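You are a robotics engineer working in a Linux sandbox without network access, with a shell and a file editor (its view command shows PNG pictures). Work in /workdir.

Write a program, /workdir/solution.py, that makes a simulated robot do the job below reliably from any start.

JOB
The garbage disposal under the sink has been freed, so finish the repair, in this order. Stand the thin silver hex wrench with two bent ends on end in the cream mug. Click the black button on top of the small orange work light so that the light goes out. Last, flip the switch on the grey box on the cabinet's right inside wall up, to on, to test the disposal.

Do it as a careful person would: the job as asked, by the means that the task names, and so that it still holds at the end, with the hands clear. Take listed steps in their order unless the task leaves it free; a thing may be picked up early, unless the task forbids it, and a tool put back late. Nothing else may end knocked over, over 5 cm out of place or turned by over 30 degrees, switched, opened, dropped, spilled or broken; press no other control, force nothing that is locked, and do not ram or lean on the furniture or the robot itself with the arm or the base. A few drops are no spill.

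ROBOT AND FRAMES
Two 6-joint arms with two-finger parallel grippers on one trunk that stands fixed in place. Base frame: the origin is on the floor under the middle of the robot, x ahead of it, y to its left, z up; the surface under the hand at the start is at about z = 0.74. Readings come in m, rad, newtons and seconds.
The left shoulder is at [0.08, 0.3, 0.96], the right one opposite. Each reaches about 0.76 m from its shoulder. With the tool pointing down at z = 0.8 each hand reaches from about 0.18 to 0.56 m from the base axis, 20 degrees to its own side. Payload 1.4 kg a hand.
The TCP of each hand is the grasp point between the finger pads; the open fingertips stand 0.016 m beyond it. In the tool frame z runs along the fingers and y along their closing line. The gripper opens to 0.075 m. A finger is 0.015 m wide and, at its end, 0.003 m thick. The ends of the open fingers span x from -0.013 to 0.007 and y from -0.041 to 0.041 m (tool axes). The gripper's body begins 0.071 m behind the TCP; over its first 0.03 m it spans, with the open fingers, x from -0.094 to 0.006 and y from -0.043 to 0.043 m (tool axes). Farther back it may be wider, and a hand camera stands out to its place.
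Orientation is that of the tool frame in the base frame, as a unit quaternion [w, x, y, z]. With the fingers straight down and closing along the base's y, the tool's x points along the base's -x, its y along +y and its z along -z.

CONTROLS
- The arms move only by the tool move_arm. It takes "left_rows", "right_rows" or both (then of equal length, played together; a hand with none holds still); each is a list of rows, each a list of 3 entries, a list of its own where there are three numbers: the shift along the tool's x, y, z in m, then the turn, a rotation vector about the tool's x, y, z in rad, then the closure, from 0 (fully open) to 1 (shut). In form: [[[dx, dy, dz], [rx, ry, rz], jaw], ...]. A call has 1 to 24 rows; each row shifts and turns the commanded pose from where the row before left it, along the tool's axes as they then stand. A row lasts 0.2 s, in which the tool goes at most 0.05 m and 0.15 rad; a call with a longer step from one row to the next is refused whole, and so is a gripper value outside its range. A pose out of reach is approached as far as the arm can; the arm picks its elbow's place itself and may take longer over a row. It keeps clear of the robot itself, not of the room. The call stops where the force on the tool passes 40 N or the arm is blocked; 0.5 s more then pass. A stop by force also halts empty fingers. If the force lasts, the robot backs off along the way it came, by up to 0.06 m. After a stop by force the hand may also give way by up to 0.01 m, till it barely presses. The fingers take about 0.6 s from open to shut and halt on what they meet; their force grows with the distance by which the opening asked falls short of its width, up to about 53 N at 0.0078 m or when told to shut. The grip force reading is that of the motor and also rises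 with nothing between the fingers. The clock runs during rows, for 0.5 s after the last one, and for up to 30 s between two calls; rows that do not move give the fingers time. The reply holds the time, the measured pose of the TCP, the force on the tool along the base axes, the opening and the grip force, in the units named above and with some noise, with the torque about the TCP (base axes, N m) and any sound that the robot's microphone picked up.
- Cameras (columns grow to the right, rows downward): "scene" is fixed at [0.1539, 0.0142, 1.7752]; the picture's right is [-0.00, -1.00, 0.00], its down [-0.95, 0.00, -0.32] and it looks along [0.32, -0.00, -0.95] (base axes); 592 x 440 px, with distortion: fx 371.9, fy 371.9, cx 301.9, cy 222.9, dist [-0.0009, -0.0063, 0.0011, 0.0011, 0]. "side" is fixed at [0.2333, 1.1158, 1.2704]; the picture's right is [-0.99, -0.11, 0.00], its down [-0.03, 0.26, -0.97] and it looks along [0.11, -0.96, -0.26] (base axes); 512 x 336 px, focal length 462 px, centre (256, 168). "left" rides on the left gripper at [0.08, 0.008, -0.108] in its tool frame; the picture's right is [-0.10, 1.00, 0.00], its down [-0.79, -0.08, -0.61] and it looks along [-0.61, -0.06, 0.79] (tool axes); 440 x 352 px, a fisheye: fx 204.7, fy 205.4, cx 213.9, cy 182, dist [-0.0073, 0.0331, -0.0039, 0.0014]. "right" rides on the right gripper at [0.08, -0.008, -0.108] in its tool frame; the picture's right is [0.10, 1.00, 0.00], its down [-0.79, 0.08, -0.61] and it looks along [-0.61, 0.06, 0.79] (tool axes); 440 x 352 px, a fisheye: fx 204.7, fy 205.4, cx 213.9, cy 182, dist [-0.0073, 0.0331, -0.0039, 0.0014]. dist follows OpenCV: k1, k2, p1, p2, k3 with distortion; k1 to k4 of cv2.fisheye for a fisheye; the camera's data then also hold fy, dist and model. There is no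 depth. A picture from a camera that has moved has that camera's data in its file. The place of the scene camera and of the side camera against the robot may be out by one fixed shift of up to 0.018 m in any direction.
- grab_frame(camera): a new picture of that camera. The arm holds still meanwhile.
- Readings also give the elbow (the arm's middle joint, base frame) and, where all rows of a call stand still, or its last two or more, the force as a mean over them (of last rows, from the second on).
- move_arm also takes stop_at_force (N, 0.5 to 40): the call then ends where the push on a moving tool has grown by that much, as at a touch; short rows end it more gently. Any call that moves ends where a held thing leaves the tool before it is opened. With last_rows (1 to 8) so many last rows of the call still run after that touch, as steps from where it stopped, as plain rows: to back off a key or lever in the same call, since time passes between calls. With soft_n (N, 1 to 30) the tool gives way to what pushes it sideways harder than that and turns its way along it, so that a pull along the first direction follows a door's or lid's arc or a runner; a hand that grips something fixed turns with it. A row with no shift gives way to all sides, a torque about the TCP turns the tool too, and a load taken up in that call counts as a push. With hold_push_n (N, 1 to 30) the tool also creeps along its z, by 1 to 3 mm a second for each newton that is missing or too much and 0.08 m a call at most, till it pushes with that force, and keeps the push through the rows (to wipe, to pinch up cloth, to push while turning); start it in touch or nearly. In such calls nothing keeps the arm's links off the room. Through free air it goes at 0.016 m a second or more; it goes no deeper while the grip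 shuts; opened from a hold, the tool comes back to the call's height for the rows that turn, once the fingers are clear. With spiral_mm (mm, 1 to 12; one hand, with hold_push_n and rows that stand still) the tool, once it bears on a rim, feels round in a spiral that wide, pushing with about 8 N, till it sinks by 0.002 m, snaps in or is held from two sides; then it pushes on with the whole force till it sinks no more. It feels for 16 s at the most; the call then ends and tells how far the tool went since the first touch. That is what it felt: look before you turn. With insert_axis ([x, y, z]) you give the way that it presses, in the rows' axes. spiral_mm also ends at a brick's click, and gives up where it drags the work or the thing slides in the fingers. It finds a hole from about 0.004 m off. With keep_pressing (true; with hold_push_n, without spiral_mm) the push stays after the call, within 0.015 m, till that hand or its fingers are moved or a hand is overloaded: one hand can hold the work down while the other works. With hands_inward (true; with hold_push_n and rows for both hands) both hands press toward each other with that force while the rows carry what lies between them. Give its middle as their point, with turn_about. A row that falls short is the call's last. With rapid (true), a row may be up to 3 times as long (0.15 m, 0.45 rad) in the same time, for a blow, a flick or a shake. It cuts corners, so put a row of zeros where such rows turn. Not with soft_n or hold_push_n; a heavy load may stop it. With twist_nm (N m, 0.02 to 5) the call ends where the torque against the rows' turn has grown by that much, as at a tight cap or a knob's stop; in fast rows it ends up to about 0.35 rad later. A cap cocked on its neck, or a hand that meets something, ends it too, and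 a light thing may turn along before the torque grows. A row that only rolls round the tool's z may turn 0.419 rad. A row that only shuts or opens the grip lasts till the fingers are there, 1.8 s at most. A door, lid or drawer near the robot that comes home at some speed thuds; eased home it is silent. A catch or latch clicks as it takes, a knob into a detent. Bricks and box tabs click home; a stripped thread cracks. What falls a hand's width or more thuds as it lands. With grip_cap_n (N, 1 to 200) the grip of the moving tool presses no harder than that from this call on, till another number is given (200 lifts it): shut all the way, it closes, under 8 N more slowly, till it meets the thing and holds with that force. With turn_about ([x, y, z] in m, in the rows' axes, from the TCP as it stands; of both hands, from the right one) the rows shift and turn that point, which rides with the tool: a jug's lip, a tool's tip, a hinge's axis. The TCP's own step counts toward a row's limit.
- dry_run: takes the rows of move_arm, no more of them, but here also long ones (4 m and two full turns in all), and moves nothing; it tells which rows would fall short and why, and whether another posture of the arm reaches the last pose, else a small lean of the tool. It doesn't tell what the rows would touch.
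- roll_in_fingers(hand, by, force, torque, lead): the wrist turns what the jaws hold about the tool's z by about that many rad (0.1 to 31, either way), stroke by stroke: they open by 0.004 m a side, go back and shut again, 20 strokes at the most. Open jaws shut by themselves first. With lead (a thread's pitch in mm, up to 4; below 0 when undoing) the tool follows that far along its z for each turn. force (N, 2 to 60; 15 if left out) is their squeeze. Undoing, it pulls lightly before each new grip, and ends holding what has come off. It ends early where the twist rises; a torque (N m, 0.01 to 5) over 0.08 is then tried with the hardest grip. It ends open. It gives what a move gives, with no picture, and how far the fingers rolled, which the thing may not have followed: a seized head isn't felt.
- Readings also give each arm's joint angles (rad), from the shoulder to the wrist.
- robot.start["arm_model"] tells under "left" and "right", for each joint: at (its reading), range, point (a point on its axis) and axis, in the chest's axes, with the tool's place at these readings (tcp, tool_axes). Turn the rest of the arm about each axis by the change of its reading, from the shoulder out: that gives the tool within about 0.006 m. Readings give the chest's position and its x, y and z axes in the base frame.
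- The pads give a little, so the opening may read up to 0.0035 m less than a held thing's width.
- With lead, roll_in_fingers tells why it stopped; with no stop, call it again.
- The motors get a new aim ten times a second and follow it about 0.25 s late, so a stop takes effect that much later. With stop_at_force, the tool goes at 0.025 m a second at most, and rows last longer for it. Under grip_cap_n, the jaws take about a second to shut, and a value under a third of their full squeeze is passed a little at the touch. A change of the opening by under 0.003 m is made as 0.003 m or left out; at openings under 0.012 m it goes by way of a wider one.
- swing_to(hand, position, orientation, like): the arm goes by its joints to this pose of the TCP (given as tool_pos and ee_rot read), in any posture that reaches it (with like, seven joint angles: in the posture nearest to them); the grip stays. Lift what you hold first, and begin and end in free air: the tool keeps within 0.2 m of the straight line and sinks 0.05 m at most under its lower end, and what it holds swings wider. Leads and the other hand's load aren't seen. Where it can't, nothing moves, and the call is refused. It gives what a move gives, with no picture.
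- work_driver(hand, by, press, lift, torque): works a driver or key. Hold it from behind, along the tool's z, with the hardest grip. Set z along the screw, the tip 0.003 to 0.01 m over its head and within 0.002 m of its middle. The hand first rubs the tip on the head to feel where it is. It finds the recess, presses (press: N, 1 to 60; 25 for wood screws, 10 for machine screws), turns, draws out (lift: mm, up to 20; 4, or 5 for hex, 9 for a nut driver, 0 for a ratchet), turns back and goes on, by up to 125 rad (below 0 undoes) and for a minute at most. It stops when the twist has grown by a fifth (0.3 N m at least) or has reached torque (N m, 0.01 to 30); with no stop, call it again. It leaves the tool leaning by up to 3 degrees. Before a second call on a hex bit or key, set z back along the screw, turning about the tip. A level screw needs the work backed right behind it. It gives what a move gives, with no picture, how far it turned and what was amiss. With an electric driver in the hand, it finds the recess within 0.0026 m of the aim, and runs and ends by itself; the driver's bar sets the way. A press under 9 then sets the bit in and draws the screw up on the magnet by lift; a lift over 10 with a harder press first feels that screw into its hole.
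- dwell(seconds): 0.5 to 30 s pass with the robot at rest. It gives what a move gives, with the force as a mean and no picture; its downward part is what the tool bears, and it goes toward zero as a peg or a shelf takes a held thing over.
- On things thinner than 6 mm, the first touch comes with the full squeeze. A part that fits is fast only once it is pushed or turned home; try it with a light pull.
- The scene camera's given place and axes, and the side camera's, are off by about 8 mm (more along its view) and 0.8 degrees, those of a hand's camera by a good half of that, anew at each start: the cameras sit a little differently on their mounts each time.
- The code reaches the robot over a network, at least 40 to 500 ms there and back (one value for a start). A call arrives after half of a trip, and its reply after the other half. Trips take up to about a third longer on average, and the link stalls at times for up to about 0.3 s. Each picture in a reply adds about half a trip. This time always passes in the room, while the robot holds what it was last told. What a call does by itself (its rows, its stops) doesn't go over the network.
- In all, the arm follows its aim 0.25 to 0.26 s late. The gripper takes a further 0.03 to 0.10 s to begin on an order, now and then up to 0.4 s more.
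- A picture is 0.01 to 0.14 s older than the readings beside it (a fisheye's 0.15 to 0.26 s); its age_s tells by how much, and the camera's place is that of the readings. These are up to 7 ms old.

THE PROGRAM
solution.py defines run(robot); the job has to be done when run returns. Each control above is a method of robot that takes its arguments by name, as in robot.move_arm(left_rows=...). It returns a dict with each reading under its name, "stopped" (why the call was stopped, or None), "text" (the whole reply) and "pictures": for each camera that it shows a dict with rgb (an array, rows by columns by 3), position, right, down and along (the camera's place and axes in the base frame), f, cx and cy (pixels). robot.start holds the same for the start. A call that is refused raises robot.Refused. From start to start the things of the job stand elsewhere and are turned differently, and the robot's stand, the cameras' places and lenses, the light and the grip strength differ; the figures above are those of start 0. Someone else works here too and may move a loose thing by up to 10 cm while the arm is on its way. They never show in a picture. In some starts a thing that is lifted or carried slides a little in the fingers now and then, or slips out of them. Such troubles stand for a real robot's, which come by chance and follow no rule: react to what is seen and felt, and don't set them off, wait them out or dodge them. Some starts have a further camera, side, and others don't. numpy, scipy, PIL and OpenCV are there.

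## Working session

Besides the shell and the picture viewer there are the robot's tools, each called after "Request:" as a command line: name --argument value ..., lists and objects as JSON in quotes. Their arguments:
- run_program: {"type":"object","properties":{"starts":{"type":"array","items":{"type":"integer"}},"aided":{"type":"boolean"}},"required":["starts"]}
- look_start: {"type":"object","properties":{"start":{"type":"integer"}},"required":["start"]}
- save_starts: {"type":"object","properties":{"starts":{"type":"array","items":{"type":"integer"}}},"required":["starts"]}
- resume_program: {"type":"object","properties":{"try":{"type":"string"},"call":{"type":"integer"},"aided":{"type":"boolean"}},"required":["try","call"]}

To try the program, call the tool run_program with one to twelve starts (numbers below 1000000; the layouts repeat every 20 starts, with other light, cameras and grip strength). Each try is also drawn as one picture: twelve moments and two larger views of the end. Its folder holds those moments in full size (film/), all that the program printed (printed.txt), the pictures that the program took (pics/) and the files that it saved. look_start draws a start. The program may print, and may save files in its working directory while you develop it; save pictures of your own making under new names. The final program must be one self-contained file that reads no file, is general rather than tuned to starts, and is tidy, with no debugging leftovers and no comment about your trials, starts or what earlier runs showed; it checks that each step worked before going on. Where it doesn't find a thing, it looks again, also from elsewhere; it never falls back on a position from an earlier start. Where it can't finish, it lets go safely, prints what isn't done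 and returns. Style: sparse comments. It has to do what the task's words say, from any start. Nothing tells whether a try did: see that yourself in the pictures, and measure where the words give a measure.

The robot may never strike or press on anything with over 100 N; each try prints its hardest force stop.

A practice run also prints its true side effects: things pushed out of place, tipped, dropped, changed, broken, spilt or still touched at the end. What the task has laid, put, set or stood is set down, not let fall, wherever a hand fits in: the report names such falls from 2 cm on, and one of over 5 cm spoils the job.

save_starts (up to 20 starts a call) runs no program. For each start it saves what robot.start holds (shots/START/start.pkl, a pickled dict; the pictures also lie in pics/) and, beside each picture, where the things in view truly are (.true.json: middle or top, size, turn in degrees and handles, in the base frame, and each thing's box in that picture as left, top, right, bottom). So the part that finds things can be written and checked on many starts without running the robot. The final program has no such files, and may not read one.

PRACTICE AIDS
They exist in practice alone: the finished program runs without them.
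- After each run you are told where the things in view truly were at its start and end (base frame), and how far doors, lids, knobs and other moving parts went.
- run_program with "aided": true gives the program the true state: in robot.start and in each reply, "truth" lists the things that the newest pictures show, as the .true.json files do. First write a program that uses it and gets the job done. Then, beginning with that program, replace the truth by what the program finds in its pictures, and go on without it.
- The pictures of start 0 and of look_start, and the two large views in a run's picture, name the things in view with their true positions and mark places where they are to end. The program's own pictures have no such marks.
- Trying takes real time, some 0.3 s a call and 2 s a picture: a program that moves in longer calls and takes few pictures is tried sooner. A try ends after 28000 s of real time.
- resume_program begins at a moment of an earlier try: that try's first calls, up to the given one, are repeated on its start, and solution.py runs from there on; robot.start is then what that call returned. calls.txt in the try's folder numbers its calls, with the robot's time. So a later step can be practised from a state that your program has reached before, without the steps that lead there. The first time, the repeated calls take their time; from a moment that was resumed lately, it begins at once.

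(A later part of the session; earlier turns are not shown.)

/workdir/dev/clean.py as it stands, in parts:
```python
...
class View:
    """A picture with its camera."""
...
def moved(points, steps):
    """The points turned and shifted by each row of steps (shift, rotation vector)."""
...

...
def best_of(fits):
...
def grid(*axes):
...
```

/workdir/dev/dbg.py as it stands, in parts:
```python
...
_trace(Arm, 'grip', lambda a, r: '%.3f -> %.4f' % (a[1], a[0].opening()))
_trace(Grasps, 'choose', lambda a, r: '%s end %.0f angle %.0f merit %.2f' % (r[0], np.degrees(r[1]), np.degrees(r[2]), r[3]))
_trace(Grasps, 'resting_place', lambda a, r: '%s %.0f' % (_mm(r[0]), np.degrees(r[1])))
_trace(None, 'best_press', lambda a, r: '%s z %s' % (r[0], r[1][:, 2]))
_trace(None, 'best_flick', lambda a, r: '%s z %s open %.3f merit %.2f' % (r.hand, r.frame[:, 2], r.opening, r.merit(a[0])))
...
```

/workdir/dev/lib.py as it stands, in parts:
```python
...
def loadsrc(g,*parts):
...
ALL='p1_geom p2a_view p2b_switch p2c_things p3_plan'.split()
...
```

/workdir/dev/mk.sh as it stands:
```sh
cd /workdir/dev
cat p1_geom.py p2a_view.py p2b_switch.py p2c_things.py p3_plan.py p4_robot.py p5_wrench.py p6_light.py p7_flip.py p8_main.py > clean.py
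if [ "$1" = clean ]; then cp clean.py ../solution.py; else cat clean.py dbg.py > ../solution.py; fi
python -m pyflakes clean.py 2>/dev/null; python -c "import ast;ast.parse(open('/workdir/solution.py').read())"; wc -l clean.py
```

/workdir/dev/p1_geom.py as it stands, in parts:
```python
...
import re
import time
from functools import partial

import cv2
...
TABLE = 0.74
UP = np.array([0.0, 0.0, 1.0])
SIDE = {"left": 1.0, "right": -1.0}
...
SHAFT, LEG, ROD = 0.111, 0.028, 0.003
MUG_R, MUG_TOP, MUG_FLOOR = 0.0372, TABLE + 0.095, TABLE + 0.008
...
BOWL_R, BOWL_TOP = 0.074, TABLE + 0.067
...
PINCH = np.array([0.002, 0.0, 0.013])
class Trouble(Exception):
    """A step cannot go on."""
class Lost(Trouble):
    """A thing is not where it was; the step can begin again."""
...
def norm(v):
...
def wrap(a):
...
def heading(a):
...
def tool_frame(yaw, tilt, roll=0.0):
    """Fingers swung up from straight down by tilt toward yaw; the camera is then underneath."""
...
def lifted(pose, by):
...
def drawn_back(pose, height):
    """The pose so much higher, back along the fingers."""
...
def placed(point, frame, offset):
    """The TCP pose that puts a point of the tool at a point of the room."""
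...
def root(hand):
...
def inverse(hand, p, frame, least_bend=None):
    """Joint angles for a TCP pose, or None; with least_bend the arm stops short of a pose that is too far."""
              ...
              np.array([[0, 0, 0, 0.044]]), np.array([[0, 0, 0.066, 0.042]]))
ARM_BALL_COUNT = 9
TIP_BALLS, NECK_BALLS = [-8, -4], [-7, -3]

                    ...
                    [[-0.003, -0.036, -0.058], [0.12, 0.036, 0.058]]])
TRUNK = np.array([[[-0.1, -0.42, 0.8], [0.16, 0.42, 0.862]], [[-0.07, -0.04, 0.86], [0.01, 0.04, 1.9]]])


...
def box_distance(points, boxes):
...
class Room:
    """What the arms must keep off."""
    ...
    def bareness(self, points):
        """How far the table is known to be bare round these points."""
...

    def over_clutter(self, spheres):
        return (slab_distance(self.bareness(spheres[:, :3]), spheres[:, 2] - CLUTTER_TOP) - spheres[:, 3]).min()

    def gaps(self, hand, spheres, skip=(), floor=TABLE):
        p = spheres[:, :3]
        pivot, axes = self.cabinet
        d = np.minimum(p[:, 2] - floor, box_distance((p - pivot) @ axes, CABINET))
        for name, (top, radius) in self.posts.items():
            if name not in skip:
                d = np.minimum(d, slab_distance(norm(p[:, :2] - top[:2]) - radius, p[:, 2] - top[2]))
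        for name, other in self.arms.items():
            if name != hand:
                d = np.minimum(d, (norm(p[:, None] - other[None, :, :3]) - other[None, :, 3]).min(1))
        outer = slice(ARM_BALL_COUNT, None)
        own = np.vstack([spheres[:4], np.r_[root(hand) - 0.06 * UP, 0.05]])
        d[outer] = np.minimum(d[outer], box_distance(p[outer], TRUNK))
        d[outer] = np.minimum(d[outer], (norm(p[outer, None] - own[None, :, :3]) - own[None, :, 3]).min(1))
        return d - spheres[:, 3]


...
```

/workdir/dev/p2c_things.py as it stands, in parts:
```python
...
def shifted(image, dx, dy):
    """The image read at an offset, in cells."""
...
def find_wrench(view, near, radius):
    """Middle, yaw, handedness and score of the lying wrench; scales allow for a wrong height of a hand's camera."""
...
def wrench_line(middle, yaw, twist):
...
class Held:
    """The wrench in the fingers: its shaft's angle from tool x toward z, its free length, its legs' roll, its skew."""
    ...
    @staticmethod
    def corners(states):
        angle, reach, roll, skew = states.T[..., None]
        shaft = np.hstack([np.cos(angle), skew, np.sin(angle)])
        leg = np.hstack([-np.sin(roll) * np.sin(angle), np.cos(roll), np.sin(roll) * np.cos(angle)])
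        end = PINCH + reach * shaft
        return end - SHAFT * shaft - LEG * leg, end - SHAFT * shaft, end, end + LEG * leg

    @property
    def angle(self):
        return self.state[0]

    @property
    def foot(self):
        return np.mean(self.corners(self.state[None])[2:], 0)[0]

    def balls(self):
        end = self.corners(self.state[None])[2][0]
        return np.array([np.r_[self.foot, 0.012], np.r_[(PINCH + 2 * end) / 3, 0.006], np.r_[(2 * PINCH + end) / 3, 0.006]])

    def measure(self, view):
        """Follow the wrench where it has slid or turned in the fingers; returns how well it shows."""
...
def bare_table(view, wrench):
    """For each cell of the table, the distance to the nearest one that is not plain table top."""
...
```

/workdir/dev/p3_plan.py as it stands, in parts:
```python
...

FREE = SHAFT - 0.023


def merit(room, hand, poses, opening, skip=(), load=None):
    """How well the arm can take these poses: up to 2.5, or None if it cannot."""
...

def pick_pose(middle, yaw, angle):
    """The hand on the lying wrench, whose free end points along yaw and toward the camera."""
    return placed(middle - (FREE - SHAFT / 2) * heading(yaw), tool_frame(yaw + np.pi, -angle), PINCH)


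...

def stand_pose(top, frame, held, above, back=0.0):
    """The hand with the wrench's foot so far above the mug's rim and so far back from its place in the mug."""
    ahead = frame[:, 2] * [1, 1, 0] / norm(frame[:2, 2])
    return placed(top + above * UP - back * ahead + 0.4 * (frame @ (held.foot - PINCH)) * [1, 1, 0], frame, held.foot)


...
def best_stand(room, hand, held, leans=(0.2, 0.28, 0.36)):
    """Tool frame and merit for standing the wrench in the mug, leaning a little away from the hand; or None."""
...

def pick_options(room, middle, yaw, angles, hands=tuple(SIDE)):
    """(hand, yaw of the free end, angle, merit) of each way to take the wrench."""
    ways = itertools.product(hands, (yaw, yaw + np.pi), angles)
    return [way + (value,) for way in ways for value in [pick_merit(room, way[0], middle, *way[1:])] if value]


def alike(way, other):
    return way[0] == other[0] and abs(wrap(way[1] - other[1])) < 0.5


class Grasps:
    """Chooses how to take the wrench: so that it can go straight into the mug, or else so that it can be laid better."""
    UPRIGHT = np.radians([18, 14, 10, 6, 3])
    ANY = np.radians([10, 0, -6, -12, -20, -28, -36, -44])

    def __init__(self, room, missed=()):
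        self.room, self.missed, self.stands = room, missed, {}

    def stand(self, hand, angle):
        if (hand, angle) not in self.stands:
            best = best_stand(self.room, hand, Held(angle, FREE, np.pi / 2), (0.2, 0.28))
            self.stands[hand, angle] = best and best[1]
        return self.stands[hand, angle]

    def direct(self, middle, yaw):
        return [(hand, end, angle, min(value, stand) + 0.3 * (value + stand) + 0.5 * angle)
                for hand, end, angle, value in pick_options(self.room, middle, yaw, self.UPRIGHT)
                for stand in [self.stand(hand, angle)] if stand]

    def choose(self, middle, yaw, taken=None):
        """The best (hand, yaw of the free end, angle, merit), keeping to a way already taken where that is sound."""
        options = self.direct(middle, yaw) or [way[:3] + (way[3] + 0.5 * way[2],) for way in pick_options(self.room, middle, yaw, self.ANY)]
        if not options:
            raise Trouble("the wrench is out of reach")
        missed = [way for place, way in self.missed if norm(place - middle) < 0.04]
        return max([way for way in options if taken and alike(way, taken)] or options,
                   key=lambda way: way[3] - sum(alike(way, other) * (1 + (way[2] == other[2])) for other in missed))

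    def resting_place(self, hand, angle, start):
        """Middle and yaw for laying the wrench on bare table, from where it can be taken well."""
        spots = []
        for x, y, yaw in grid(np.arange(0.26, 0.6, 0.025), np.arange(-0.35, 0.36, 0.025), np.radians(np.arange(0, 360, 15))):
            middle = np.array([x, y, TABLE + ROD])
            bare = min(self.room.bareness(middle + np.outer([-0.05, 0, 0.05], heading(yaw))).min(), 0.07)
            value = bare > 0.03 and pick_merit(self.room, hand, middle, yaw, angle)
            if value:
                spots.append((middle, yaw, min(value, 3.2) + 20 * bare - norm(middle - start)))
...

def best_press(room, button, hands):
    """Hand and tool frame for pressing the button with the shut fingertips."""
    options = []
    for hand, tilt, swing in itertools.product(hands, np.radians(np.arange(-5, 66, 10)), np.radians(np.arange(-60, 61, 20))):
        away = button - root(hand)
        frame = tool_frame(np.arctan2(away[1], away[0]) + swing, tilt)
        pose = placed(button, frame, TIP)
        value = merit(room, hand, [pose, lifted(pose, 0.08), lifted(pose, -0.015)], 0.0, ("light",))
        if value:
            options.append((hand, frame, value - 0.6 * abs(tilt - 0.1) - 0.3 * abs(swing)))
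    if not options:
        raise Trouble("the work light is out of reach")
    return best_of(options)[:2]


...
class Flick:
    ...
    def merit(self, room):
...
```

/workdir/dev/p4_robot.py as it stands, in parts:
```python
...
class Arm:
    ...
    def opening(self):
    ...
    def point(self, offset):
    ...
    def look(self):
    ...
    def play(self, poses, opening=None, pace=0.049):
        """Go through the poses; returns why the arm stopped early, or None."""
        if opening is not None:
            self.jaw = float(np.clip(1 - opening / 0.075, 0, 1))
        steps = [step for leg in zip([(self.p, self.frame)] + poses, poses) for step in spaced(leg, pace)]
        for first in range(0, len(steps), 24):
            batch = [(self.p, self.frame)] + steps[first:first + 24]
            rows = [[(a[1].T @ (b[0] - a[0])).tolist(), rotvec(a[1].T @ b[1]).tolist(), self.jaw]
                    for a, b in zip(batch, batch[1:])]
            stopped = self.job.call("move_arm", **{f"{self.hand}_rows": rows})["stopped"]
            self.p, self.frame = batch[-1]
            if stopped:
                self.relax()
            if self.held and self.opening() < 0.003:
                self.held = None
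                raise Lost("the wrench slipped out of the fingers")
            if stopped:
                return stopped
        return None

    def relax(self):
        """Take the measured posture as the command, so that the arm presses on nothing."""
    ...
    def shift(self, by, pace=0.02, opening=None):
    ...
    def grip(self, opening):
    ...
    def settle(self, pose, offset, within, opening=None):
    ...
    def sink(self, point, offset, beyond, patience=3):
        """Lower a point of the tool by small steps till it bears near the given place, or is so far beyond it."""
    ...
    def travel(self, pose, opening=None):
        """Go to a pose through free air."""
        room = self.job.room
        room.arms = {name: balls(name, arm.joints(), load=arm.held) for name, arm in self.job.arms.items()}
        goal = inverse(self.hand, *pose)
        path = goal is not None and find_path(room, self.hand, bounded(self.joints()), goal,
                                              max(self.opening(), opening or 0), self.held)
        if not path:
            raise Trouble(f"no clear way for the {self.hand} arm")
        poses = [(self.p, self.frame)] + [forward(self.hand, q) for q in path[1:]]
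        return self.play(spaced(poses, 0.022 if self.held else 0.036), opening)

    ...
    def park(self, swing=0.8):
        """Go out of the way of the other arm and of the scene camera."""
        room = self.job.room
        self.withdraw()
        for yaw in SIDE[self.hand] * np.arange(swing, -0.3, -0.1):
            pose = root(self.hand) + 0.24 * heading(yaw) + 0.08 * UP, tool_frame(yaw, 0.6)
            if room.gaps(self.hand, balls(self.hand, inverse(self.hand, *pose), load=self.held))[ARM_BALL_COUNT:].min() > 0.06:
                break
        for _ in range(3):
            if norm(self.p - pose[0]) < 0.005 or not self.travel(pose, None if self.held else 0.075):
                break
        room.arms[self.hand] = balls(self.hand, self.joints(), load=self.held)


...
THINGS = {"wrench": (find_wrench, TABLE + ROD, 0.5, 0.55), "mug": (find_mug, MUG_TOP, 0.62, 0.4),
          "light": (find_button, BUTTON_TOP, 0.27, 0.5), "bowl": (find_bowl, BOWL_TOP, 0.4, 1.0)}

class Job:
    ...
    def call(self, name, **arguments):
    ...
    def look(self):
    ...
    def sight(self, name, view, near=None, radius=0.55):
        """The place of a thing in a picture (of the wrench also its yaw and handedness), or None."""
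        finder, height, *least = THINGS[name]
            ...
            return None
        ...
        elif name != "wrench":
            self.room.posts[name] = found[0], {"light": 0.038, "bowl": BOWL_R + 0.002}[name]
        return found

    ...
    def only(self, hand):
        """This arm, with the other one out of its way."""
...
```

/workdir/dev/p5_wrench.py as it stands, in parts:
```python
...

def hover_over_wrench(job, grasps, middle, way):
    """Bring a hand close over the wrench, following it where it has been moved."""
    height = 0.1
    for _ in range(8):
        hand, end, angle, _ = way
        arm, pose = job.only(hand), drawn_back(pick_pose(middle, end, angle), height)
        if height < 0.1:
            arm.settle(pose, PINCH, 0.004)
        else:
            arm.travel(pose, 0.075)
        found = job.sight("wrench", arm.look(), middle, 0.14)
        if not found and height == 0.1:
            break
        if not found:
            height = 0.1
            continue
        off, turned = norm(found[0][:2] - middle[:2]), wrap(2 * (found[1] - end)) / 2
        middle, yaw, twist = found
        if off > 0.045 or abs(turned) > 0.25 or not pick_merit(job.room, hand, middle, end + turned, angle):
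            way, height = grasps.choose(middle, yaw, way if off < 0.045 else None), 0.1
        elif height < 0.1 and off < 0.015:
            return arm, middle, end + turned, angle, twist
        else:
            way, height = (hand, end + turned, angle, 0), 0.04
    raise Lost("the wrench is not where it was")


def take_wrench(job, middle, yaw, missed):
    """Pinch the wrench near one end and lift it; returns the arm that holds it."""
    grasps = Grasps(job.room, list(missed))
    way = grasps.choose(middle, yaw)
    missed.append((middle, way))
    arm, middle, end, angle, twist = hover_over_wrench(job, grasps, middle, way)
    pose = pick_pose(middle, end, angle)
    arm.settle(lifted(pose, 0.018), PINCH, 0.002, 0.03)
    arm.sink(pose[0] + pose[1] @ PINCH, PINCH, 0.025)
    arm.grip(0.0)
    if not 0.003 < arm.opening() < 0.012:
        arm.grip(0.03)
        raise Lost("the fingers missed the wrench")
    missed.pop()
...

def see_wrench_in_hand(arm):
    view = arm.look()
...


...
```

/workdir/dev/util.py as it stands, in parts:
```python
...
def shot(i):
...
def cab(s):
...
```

```bash
cd /workdir/dev; export OMP_NUM_THREADS=1 OPENBLAS_NUM_THREADS=1; cat > ed.py <<'E'
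def sub(f,a,b):
    s=open(f).read(); assert s.count(a)==1,(f,s.count(a),a); open(f,'w').write(s.replace(a,b))
def between(f,a,b,new):
    s=open(f).read(); i=s.index(a); j=s.index(b,i) if b else len(s); open(f,'w').write(s[:i]+new+s[j:])
E
python - <<'E'
from ed import *
sub('p4_robot.py','BUTTON_TOP, 0.27, 0.5)','BUTTON_TOP, 0.27, 0.42)')
sub('p1_geom.py','import time\n','import time\nfrom collections import namedtuple\n')
sub('p1_geom.py',"""TRUNK = np.array([[[-0.1, -0.42, 0.8], [0.16, 0.42, 0.862]], [[-0.07, -0.04, 0.86], [0.01, 0.04, 1.9]]])
""","""TRUNK = np.array([[[-0.1, -0.42, 0.79], [0.172, 0.42, 0.874]], [[-0.07, -0.04, 0.86], [0.03, 0.04, 1.9]]])
""")
sub('p1_geom.py',"ARM_BALL_COUNT = 9\n","ARM_BALL_COUNT, CAMERA_BALL = 9, 22\n")
sub('p1_geom.py',"""        outer = slice(ARM_BALL_COUNT, None)
        own = np.vstack([spheres[:4], np.r_[root(hand) - 0.06 * UP, 0.05]])
        d[outer] = np.minimum(d[outer], box_distance(p[outer], TRUNK))
        d[outer] = np.minimum(d[outer], (norm(p[outer, None] - own[None, :, :3]) - own[None, :, 3]).min(1))
        return d - spheres[:, 3]
""","""        trunk, own = box_distance(p, TRUNK), np.vstack([spheres[:4], np.r_[root(hand) - 0.06 * UP, 0.05]])
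        trunk[CAMERA_BALL] += 0.01
        body = np.minimum(trunk, (norm(p[:, None] - own[None, :, :3]) - own[None, :, 3]).min(1))
        body[:ARM_BALL_COUNT] = np.inf
        return np.minimum(d, body) - spheres[:, 3]
""")
sub('p1_geom.py',"""    def over_clutter(self""","""    def nudge(self, by):
        \"\"\"Shift what the scene camera showed to where a hand's camera has it.\"\"\"
        self.posts = {name: (top + by * [1, 1, 0], radius) for name, (top, radius) in self.posts.items()}
        self.bare = shifted(self.bare, *(-by[:2] / self.STEP))

    def over_clutter(self""")
sub('p4_robot.py','{"light": 0.038,','{"light": 0.032,')
sub('p4_robot.py',"""            stopped = self.job.call("move_arm", **{f"{self.hand}_rows": rows})["stopped"]
""","""            reply = self.job.call("move_arm", **{f"{self.hand}_rows": rows})
            stopped = reply["stopped"] or ("fell short" if "out of reach" in reply["text"] else None)
""")
sub('p4_robot.py',"""        room = self.job.room
        room.arms = {name""","""        if norm(self.pose()[0] - self.p) > 0.025:
            self.relax()
        room = self.job.room
        room.arms = {name""")
between('p3_plan.py','def pick_pose(','def stand_pose(','''def pick_pose(middle, way):
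    return placed(middle - (way.reach - SHAFT / 2) * heading(way.end), tool_frame(way.end + np.pi, -way.angle), PINCH)


def pick_merit(room, middle, way, skip=()):
    pose = pick_pose(np.r_[middle[:2], TABLE + ROD], way)
    low = merit(room, way.hand, [pose], 0.03, skip)
    high = low and merit(room, way.hand, [drawn_back(pose, 0.04), drawn_back(pose, 0.1)], 0.075, skip)
    return high and min(low, high)


''')
sub('p3_plan.py','''FREE = SHAFT - 0.023
''','''# A way to take the lying wrench: the yaw of its end on the camera's side, the hand's lean, and the pinch's distance from that end.
Way = namedtuple("Way", "hand end angle reach")
FREE = SHAFT - 0.023
''')
between('p3_plan.py','def pick_options(','def best_press(','''def alike(way, other):
    return way.hand == other.hand and abs(wrap(way.end - other.end)) < 0.3 and way.reach == other.reach


class Grasps:
    """Chooses how to take the wrench: so that it can go straight into the mug, or else so that it can be laid better."""
    UPRIGHT = np.radians([18, 14, 10, 6, 3])
    ANY = np.radians([20, 10, 0, -6, -12, -20, -28, -36, -44])

    def __init__(self, room, missed=()):
        self.room, self.missed, self.stands = room, missed, {}

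    def stand(self, hand, angle):
        if (hand, angle) not in self.stands:
            best = best_stand(self.room, hand, Held(angle, FREE, np.pi / 2), (0.2, 0.28))
            self.stands[hand, angle] = best and best[1]
        return self.stands[hand, angle]

    def options(self, middle, yaw, angles, reaches, skip=()):
        ways = itertools.starmap(Way, itertools.product(SIDE, (yaw, yaw + np.pi), angles, reaches))
        return [(way, value + 0.5 * way.angle) for way in ways for value in [pick_merit(self.room, middle, way, skip)] if value]

    def direct(self, middle, yaw):
        return [(way, min(value, stand) + 0.3 * (value + stand)) for way, value in self.options(middle, yaw, self.UPRIGHT, [FREE])
                for stand in [self.stand(way.hand, way.angle)] if stand]

    def choose(self, middle, yaw, taken=None):
        """The best way, keeping to one already taken where that is sound, and shunning those that missed."""
        loose = partial(self.options, middle, yaw, self.ANY, (FREE, SHAFT / 2, SHAFT - FREE))
        options = self.direct(middle, yaw) or loose() or loose(("handle",))
        if not options:
            raise Trouble("the wrench is out of reach")

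        def likeness(way, other):
            return alike(way, other) * (1 + (way.angle == other.angle))

        missed = [way for place, way in self.missed if norm(place - middle) < 0.04]
        return best_of((way, value + (taken and 2 * likeness(way, taken) or 0) - sum(likeness(way, other) for other in missed))
                       for way, value in options)[0]

    def resting_place(self, way, start):
        """Middle and way for laying the wrench on bare table, from where it can be taken well."""
        spots = []
        for x, y, yaw in grid(np.arange(0.26, 0.6, 0.025), np.arange(-0.35, 0.36, 0.025), np.radians(np.arange(0, 360, 15))):
            middle = np.array([x, y, TABLE + ROD])
            bare = min(self.room.bareness(middle + np.outer([-0.05, 0, 0.05], heading(yaw))).min(), 0.07)
            value = bare > 0.03 and pick_merit(self.room, middle, way._replace(end=yaw))
            if value:
                spots.append((middle, yaw, min(value, 3.2) + 20 * bare - norm(middle - start)))
        spots = sorted(spots, key=lambda spot: -spot[2])[:200]
        spots = [(middle, way._replace(end=yaw), value + best_of(ways)[1])
                 for middle, yaw, value in spots for ways in [self.direct(middle, yaw)] if ways]
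        if not spots:
            raise Trouble("no place to lay the wrench for a better grasp")
        return best_of(spots)[:2]


''')
between('p5_wrench.py','def hover_over_wrench(','def see_wrench_in_hand(','''def hover_over_wrench(job, grasps, middle, way):
    """Bring a hand close over the wrench, following it where it has been moved."""
    height = 0.1
    for count in range(8):
        arm, pose = job.only(way.hand), drawn_back(pick_pose(middle, way), height)
        if height < 0.1:
            arm.settle(pose, PINCH, 0.004)
        else:
            arm.travel(pose, 0.075)
        found = job.sight("wrench", arm.look(), middle, 0.14)
        if not found and height == 0.1:
            break
        if not found:
            height = 0.1
            continue
        off = norm(found[0][:2] - middle[:2])
        if count == 0 and off < 0.04:
            job.room.nudge(found[0] - middle)
        middle, yaw, twist = found
        before, way = way, grasps.choose(middle, yaw, way if off < 0.045 else None)
        if off > 0.045 or not alike(way, before) or abs(way.angle - before.angle) > 0.15:
            height = 0.1
        elif height < 0.1 and off < 0.015:
            return arm, middle, way, twist
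        else:
            height = 0.04
    raise Lost("the wrench is not where it was")


def take_wrench(job, middle, yaw, missed):
    """Pinch the wrench and lift it; returns the arm that holds it."""
    grasps = Grasps(job.room, list(missed))
    way = grasps.choose(middle, yaw)
    missed.append((middle, way))
    arm, middle, way, twist = hover_over_wrench(job, grasps, middle, way)
    pose = pick_pose(middle, way)
    arm.settle(lifted(pose, 0.018), PINCH, 0.002, 0.03)
    arm.sink(pose[0] + pose[1] @ PINCH, PINCH, 0.025)
    arm.grip(0.0)
    if not 0.003 < arm.opening() < 0.012:
        arm.grip(0.03)
        raise Lost("the fingers missed the wrench")
    missed.pop()
    arm.held = Held(way.angle, way.reach, np.pi * (twist > 0))
    arm.shift(0.04 * UP, 0.008)
    if way.reach == FREE:
        see_wrench_in_hand(arm)
    arm.shift(0.08 * UP)
    return arm


def lay_wrench(job, arm):
    """Lay the wrench on bare table where it can be taken better."""
    pose = pick_pose(*Grasps(job.room).resting_place(Way(arm.hand, 0.0, arm.held.angle, arm.held.reach), arm.point(PINCH)))
    arm.travel(drawn_back(pose, 0.1))
    arm.settle(lifted(pose, 0.03), PINCH, 0.005)
    arm.sink(pose[0] + pose[1] @ PINCH, PINCH, 0.03)
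    arm.shift(0.005 * UP)
    arm.held = None
    arm.grip(0.03)


''')
sub('p5_wrench.py',"""    for _ in range(3):
        frame = hover""","""    for _ in range(3 if arm.held.reach > SHAFT / 2 else 0):
        frame = hover""")
sub('p2c_things.py',"""    @property
    def foot(self):""","""    @property
    def reach(self):
        return self.state[1]

    @property
    def foot(self):""")
sub('p2c_things.py',"""        end = self.corners(self.state[None])[2][0]
        return np.array([np.r_[self.foot, 0.012], np.r_[(PINCH + 2 * end) / 3, 0.006], np.r_[(2 * PINCH + end) / 3, 0.006]])
""","""        upper_tip, upper, end, _ = (corner[0] for corner in self.corners(self.state[None]))
        return np.c_[np.vstack([np.linspace(upper, end, 5)[1:-1], (upper + upper_tip) / 2, self.foot]), [0.006] * 3 + [0.012] * 2]
""")
sub('dbg.py',"""'%s end %.0f angle %.0f merit %.2f' % (r[0], np.degrees(r[1]), np.degrees(r[2]), r[3])""","""'%s end %.0f angle %.0f reach %.0f' % (r[0], np.degrees(r[1]), np.degrees(r[2]), 1000 * r[3])""")
sub('dbg.py',"np.degrees(r[1])))\n_trace(None, 'best_press'","np.degrees(r[1].end)))\n_trace(None, 'best_press'")
E
cat > t_cover.py <<'E'
from lib import *
G=globals();loadsrc(G,*ALL)
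import collections
rng=np.random.default_rng(int(sys.argv[1]));cnt=collections.Counter()
for s in range(20):
    S=shot(s);t=S['t'];v=View(S['pictures']['scene'])
    w=t['offset hex wrench'];m0=np.array(w['centre']);y0=np.radians(w['yaw'])
    mug=np.r_[t['mug']['centre'][:2],MUG_TOP]-0.019*heading(np.radians(t['mug']['yaw']))
    btn=np.array(t['work light button']['handles'][0]);bowl=np.r_[t['scrap bowl']['centre'][:2],BOWL_TOP]
    room=Room();room.cabinet=cab(S)
    f=find_wrench(v,m0,0.04);room.bare=bare_table(v,wrench_line(*f[:3]));room.nudge(m0-f[0])
    room.posts=dict(mug=(mug,0.04),handle=(mug-0.012*UP,0.07),light=(btn,0.032),bowl=(bowl,BOWL_R+0.002))
    for h in SIDE: room.arms[h]=balls(h,inverse(h,root(h)+0.24*heading(0.8*SIDE[h])+0.08*UP,tool_frame(0.8*SIDE[h],0.6)))
    g=Grasps(room);out=[]
    for k in range(14):
        while 1:
            m=m0+(k>0)*rng.uniform(0,0.1)*heading(rng.uniform(0,6.3));y=y0+(k>6)*rng.uniform(0,6.3)
            P=wrench_line(m,y,1)
            if k==0 or m[0]>0.25 and all(norm(P[:,:2]-p[:2]).min()>r+0.015 for n,(p,r) in room.posts.items() if n!='handle'): break
        try:
            d=g.direct(m,y);way=g.choose(m,y);val=pick_merit(room,m,way)
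            c='D' if d else 'H' if not val else {88:'a',56:'b',23:'c'}[round(way.reach*1000)]
        except Trouble: c='X';val=0
        cnt[c]+=1;out.append(c+('%.1f'%val if val else '   '))
        if k==0: first=(way.hand,round(np.degrees(way.end)),round(np.degrees(way.angle)))
    print(s,*out,first,flush=True)
print(cnt)
E
python t_cover.py 0
```

```text
0 D3.5 D3.5 D3.2 D3.2 D3.1 D3.4 D3.5 D3.2 D3.5 D3.5 D3.2 D3.0 D3.5 D3.2 ('left', 140, 10)
1 c3.2 a3.2 c3.5 b3.4 c3.5 c2.5 c3.2 H    D2.1 D3.4 D2.8 c3.2 c3.0 D3.5 ('right', -143, -28)
2 D3.1 D3.5 D3.1 D3.1 D3.3 D3.1 D3.5 D3.2 D3.5 D3.4 D3.1 D3.5 D3.0 D3.4 ('left', 14, 14)
3 D3.3 D3.5 D3.3 D3.5 D3.3 D2.9 D3.2 D2.7 D3.1 c3.5 b3.5 c3.5 D3.2 D3.2 ('left', 96, 6)
4 D3.3 D3.3 D3.2 D3.5 D3.5 D3.3 D2.8 D3.4 D3.3 D2.7 D3.5 D3.2 D3.4 D3.5 ('right', -95, 6)
5 D3.4 D3.1 D3.3 D3.5 D3.5 D3.0 D3.4 D3.1 c3.2 D2.2 D3.4 D3.5 D3.5 D3.5 ('left', 52, 10)
6 D3.2 D2.2 D2.9 D3.2 D3.1 D3.2 D3.1 D2.8 D3.1 c3.1 c3.2 D2.9 D2.6 D3.4 ('right', 257, 10)
7 D3.4 D2.8 D3.5 D3.2 c3.5 c3.5 D2.9 D3.5 D3.5 D3.5 D3.2 D2.8 D3.2 D3.5 ('left', 152, 6)
8 D3.4 D3.1 X    D3.5 H    D3.4 D2.9 D3.5 H    D3.2 D3.5 D3.5 D3.3 D3.2 ('left', -180, 3)
9 D3.1 D3.5 D2.7 D2.7 D3.0 D3.4 D2.7 D2.7 D3.5 D3.2 D3.5 D3.5 D2.8 D3.3 ('right', 134, 14)
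10 c3.5 c3.5 c3.5 c3.5 c3.1 c2.8 c3.5 c3.5 c3.1 c3.5 b2.8 a3.1 c3.5 D3.0 ('right', 227, -20)
11 D2.7 c2.9 D3.1 c2.3 D2.8 c3.0 D3.1 c3.1 c3.2 D3.0 D2.8 c3.1 c3.1 c3.2 ('left', 174, 14)
12 D3.3 D2.9 D3.2 D3.5 D3.5 D3.2 D3.1 D3.2 D3.4 D3.5 D3.4 D3.1 D3.4 D3.3 ('left', -141, 10)
13 D3.2 D3.5 D3.2 D3.2 D3.0 D3.5 D3.5 D3.3 D3.5 D3.5 D3.3 D3.5 D3.3 D3.1 ('right', 141, 10)
14 D3.1 D2.7 D3.5 D3.2 D3.1 D3.0 D3.5 D3.0 D3.3 D3.5 D3.1 D3.4 D3.5 D3.3 ('right', 97, 14)
15 D3.5 a2.8 D3.0 D2.9 D3.4 D3.3 D3.0 D3.4 D2.4 D3.5 D3.2 D3.5 D3.5 D3.5 ('left', 176, 14)
16 D2.9 D2.7 D2.9 D2.9 D2.7 D2.9 b2.8 D2.8 a1.8 D2.7 D2.5 D2.2 D2.8 D2.5 ('right', 330, 14)
17 D3.1 D3.3 D3.0 D3.2 D3.5 D3.4 D3.3 D3.5 D3.4 D3.1 D3.3 D3.3 D3.3 D3.5 ('left', 206, 3)
18 D2.7 D3.2 D3.4 D2.7 D2.8 c3.3 c3.2 c3.4 D3.5 D3.1 c3.2 c3.5 D3.2 D3.2 ('right', 317, 3)
19 D3.3 D3.1 D2.9 D3.0 D2.7 D2.6 D3.3 D3.5 D2.9 D3.5 D3.5 D3.5 D3.2 D3.5 ('right', -170, 3)
Counter({'D': 230, 'c': 38, 'a': 4, 'b': 4, 'H': 3, 'X': 1})
```

```bash
cd /workdir/dev; bash mk.sh
```

```text
1640 clean.py
```

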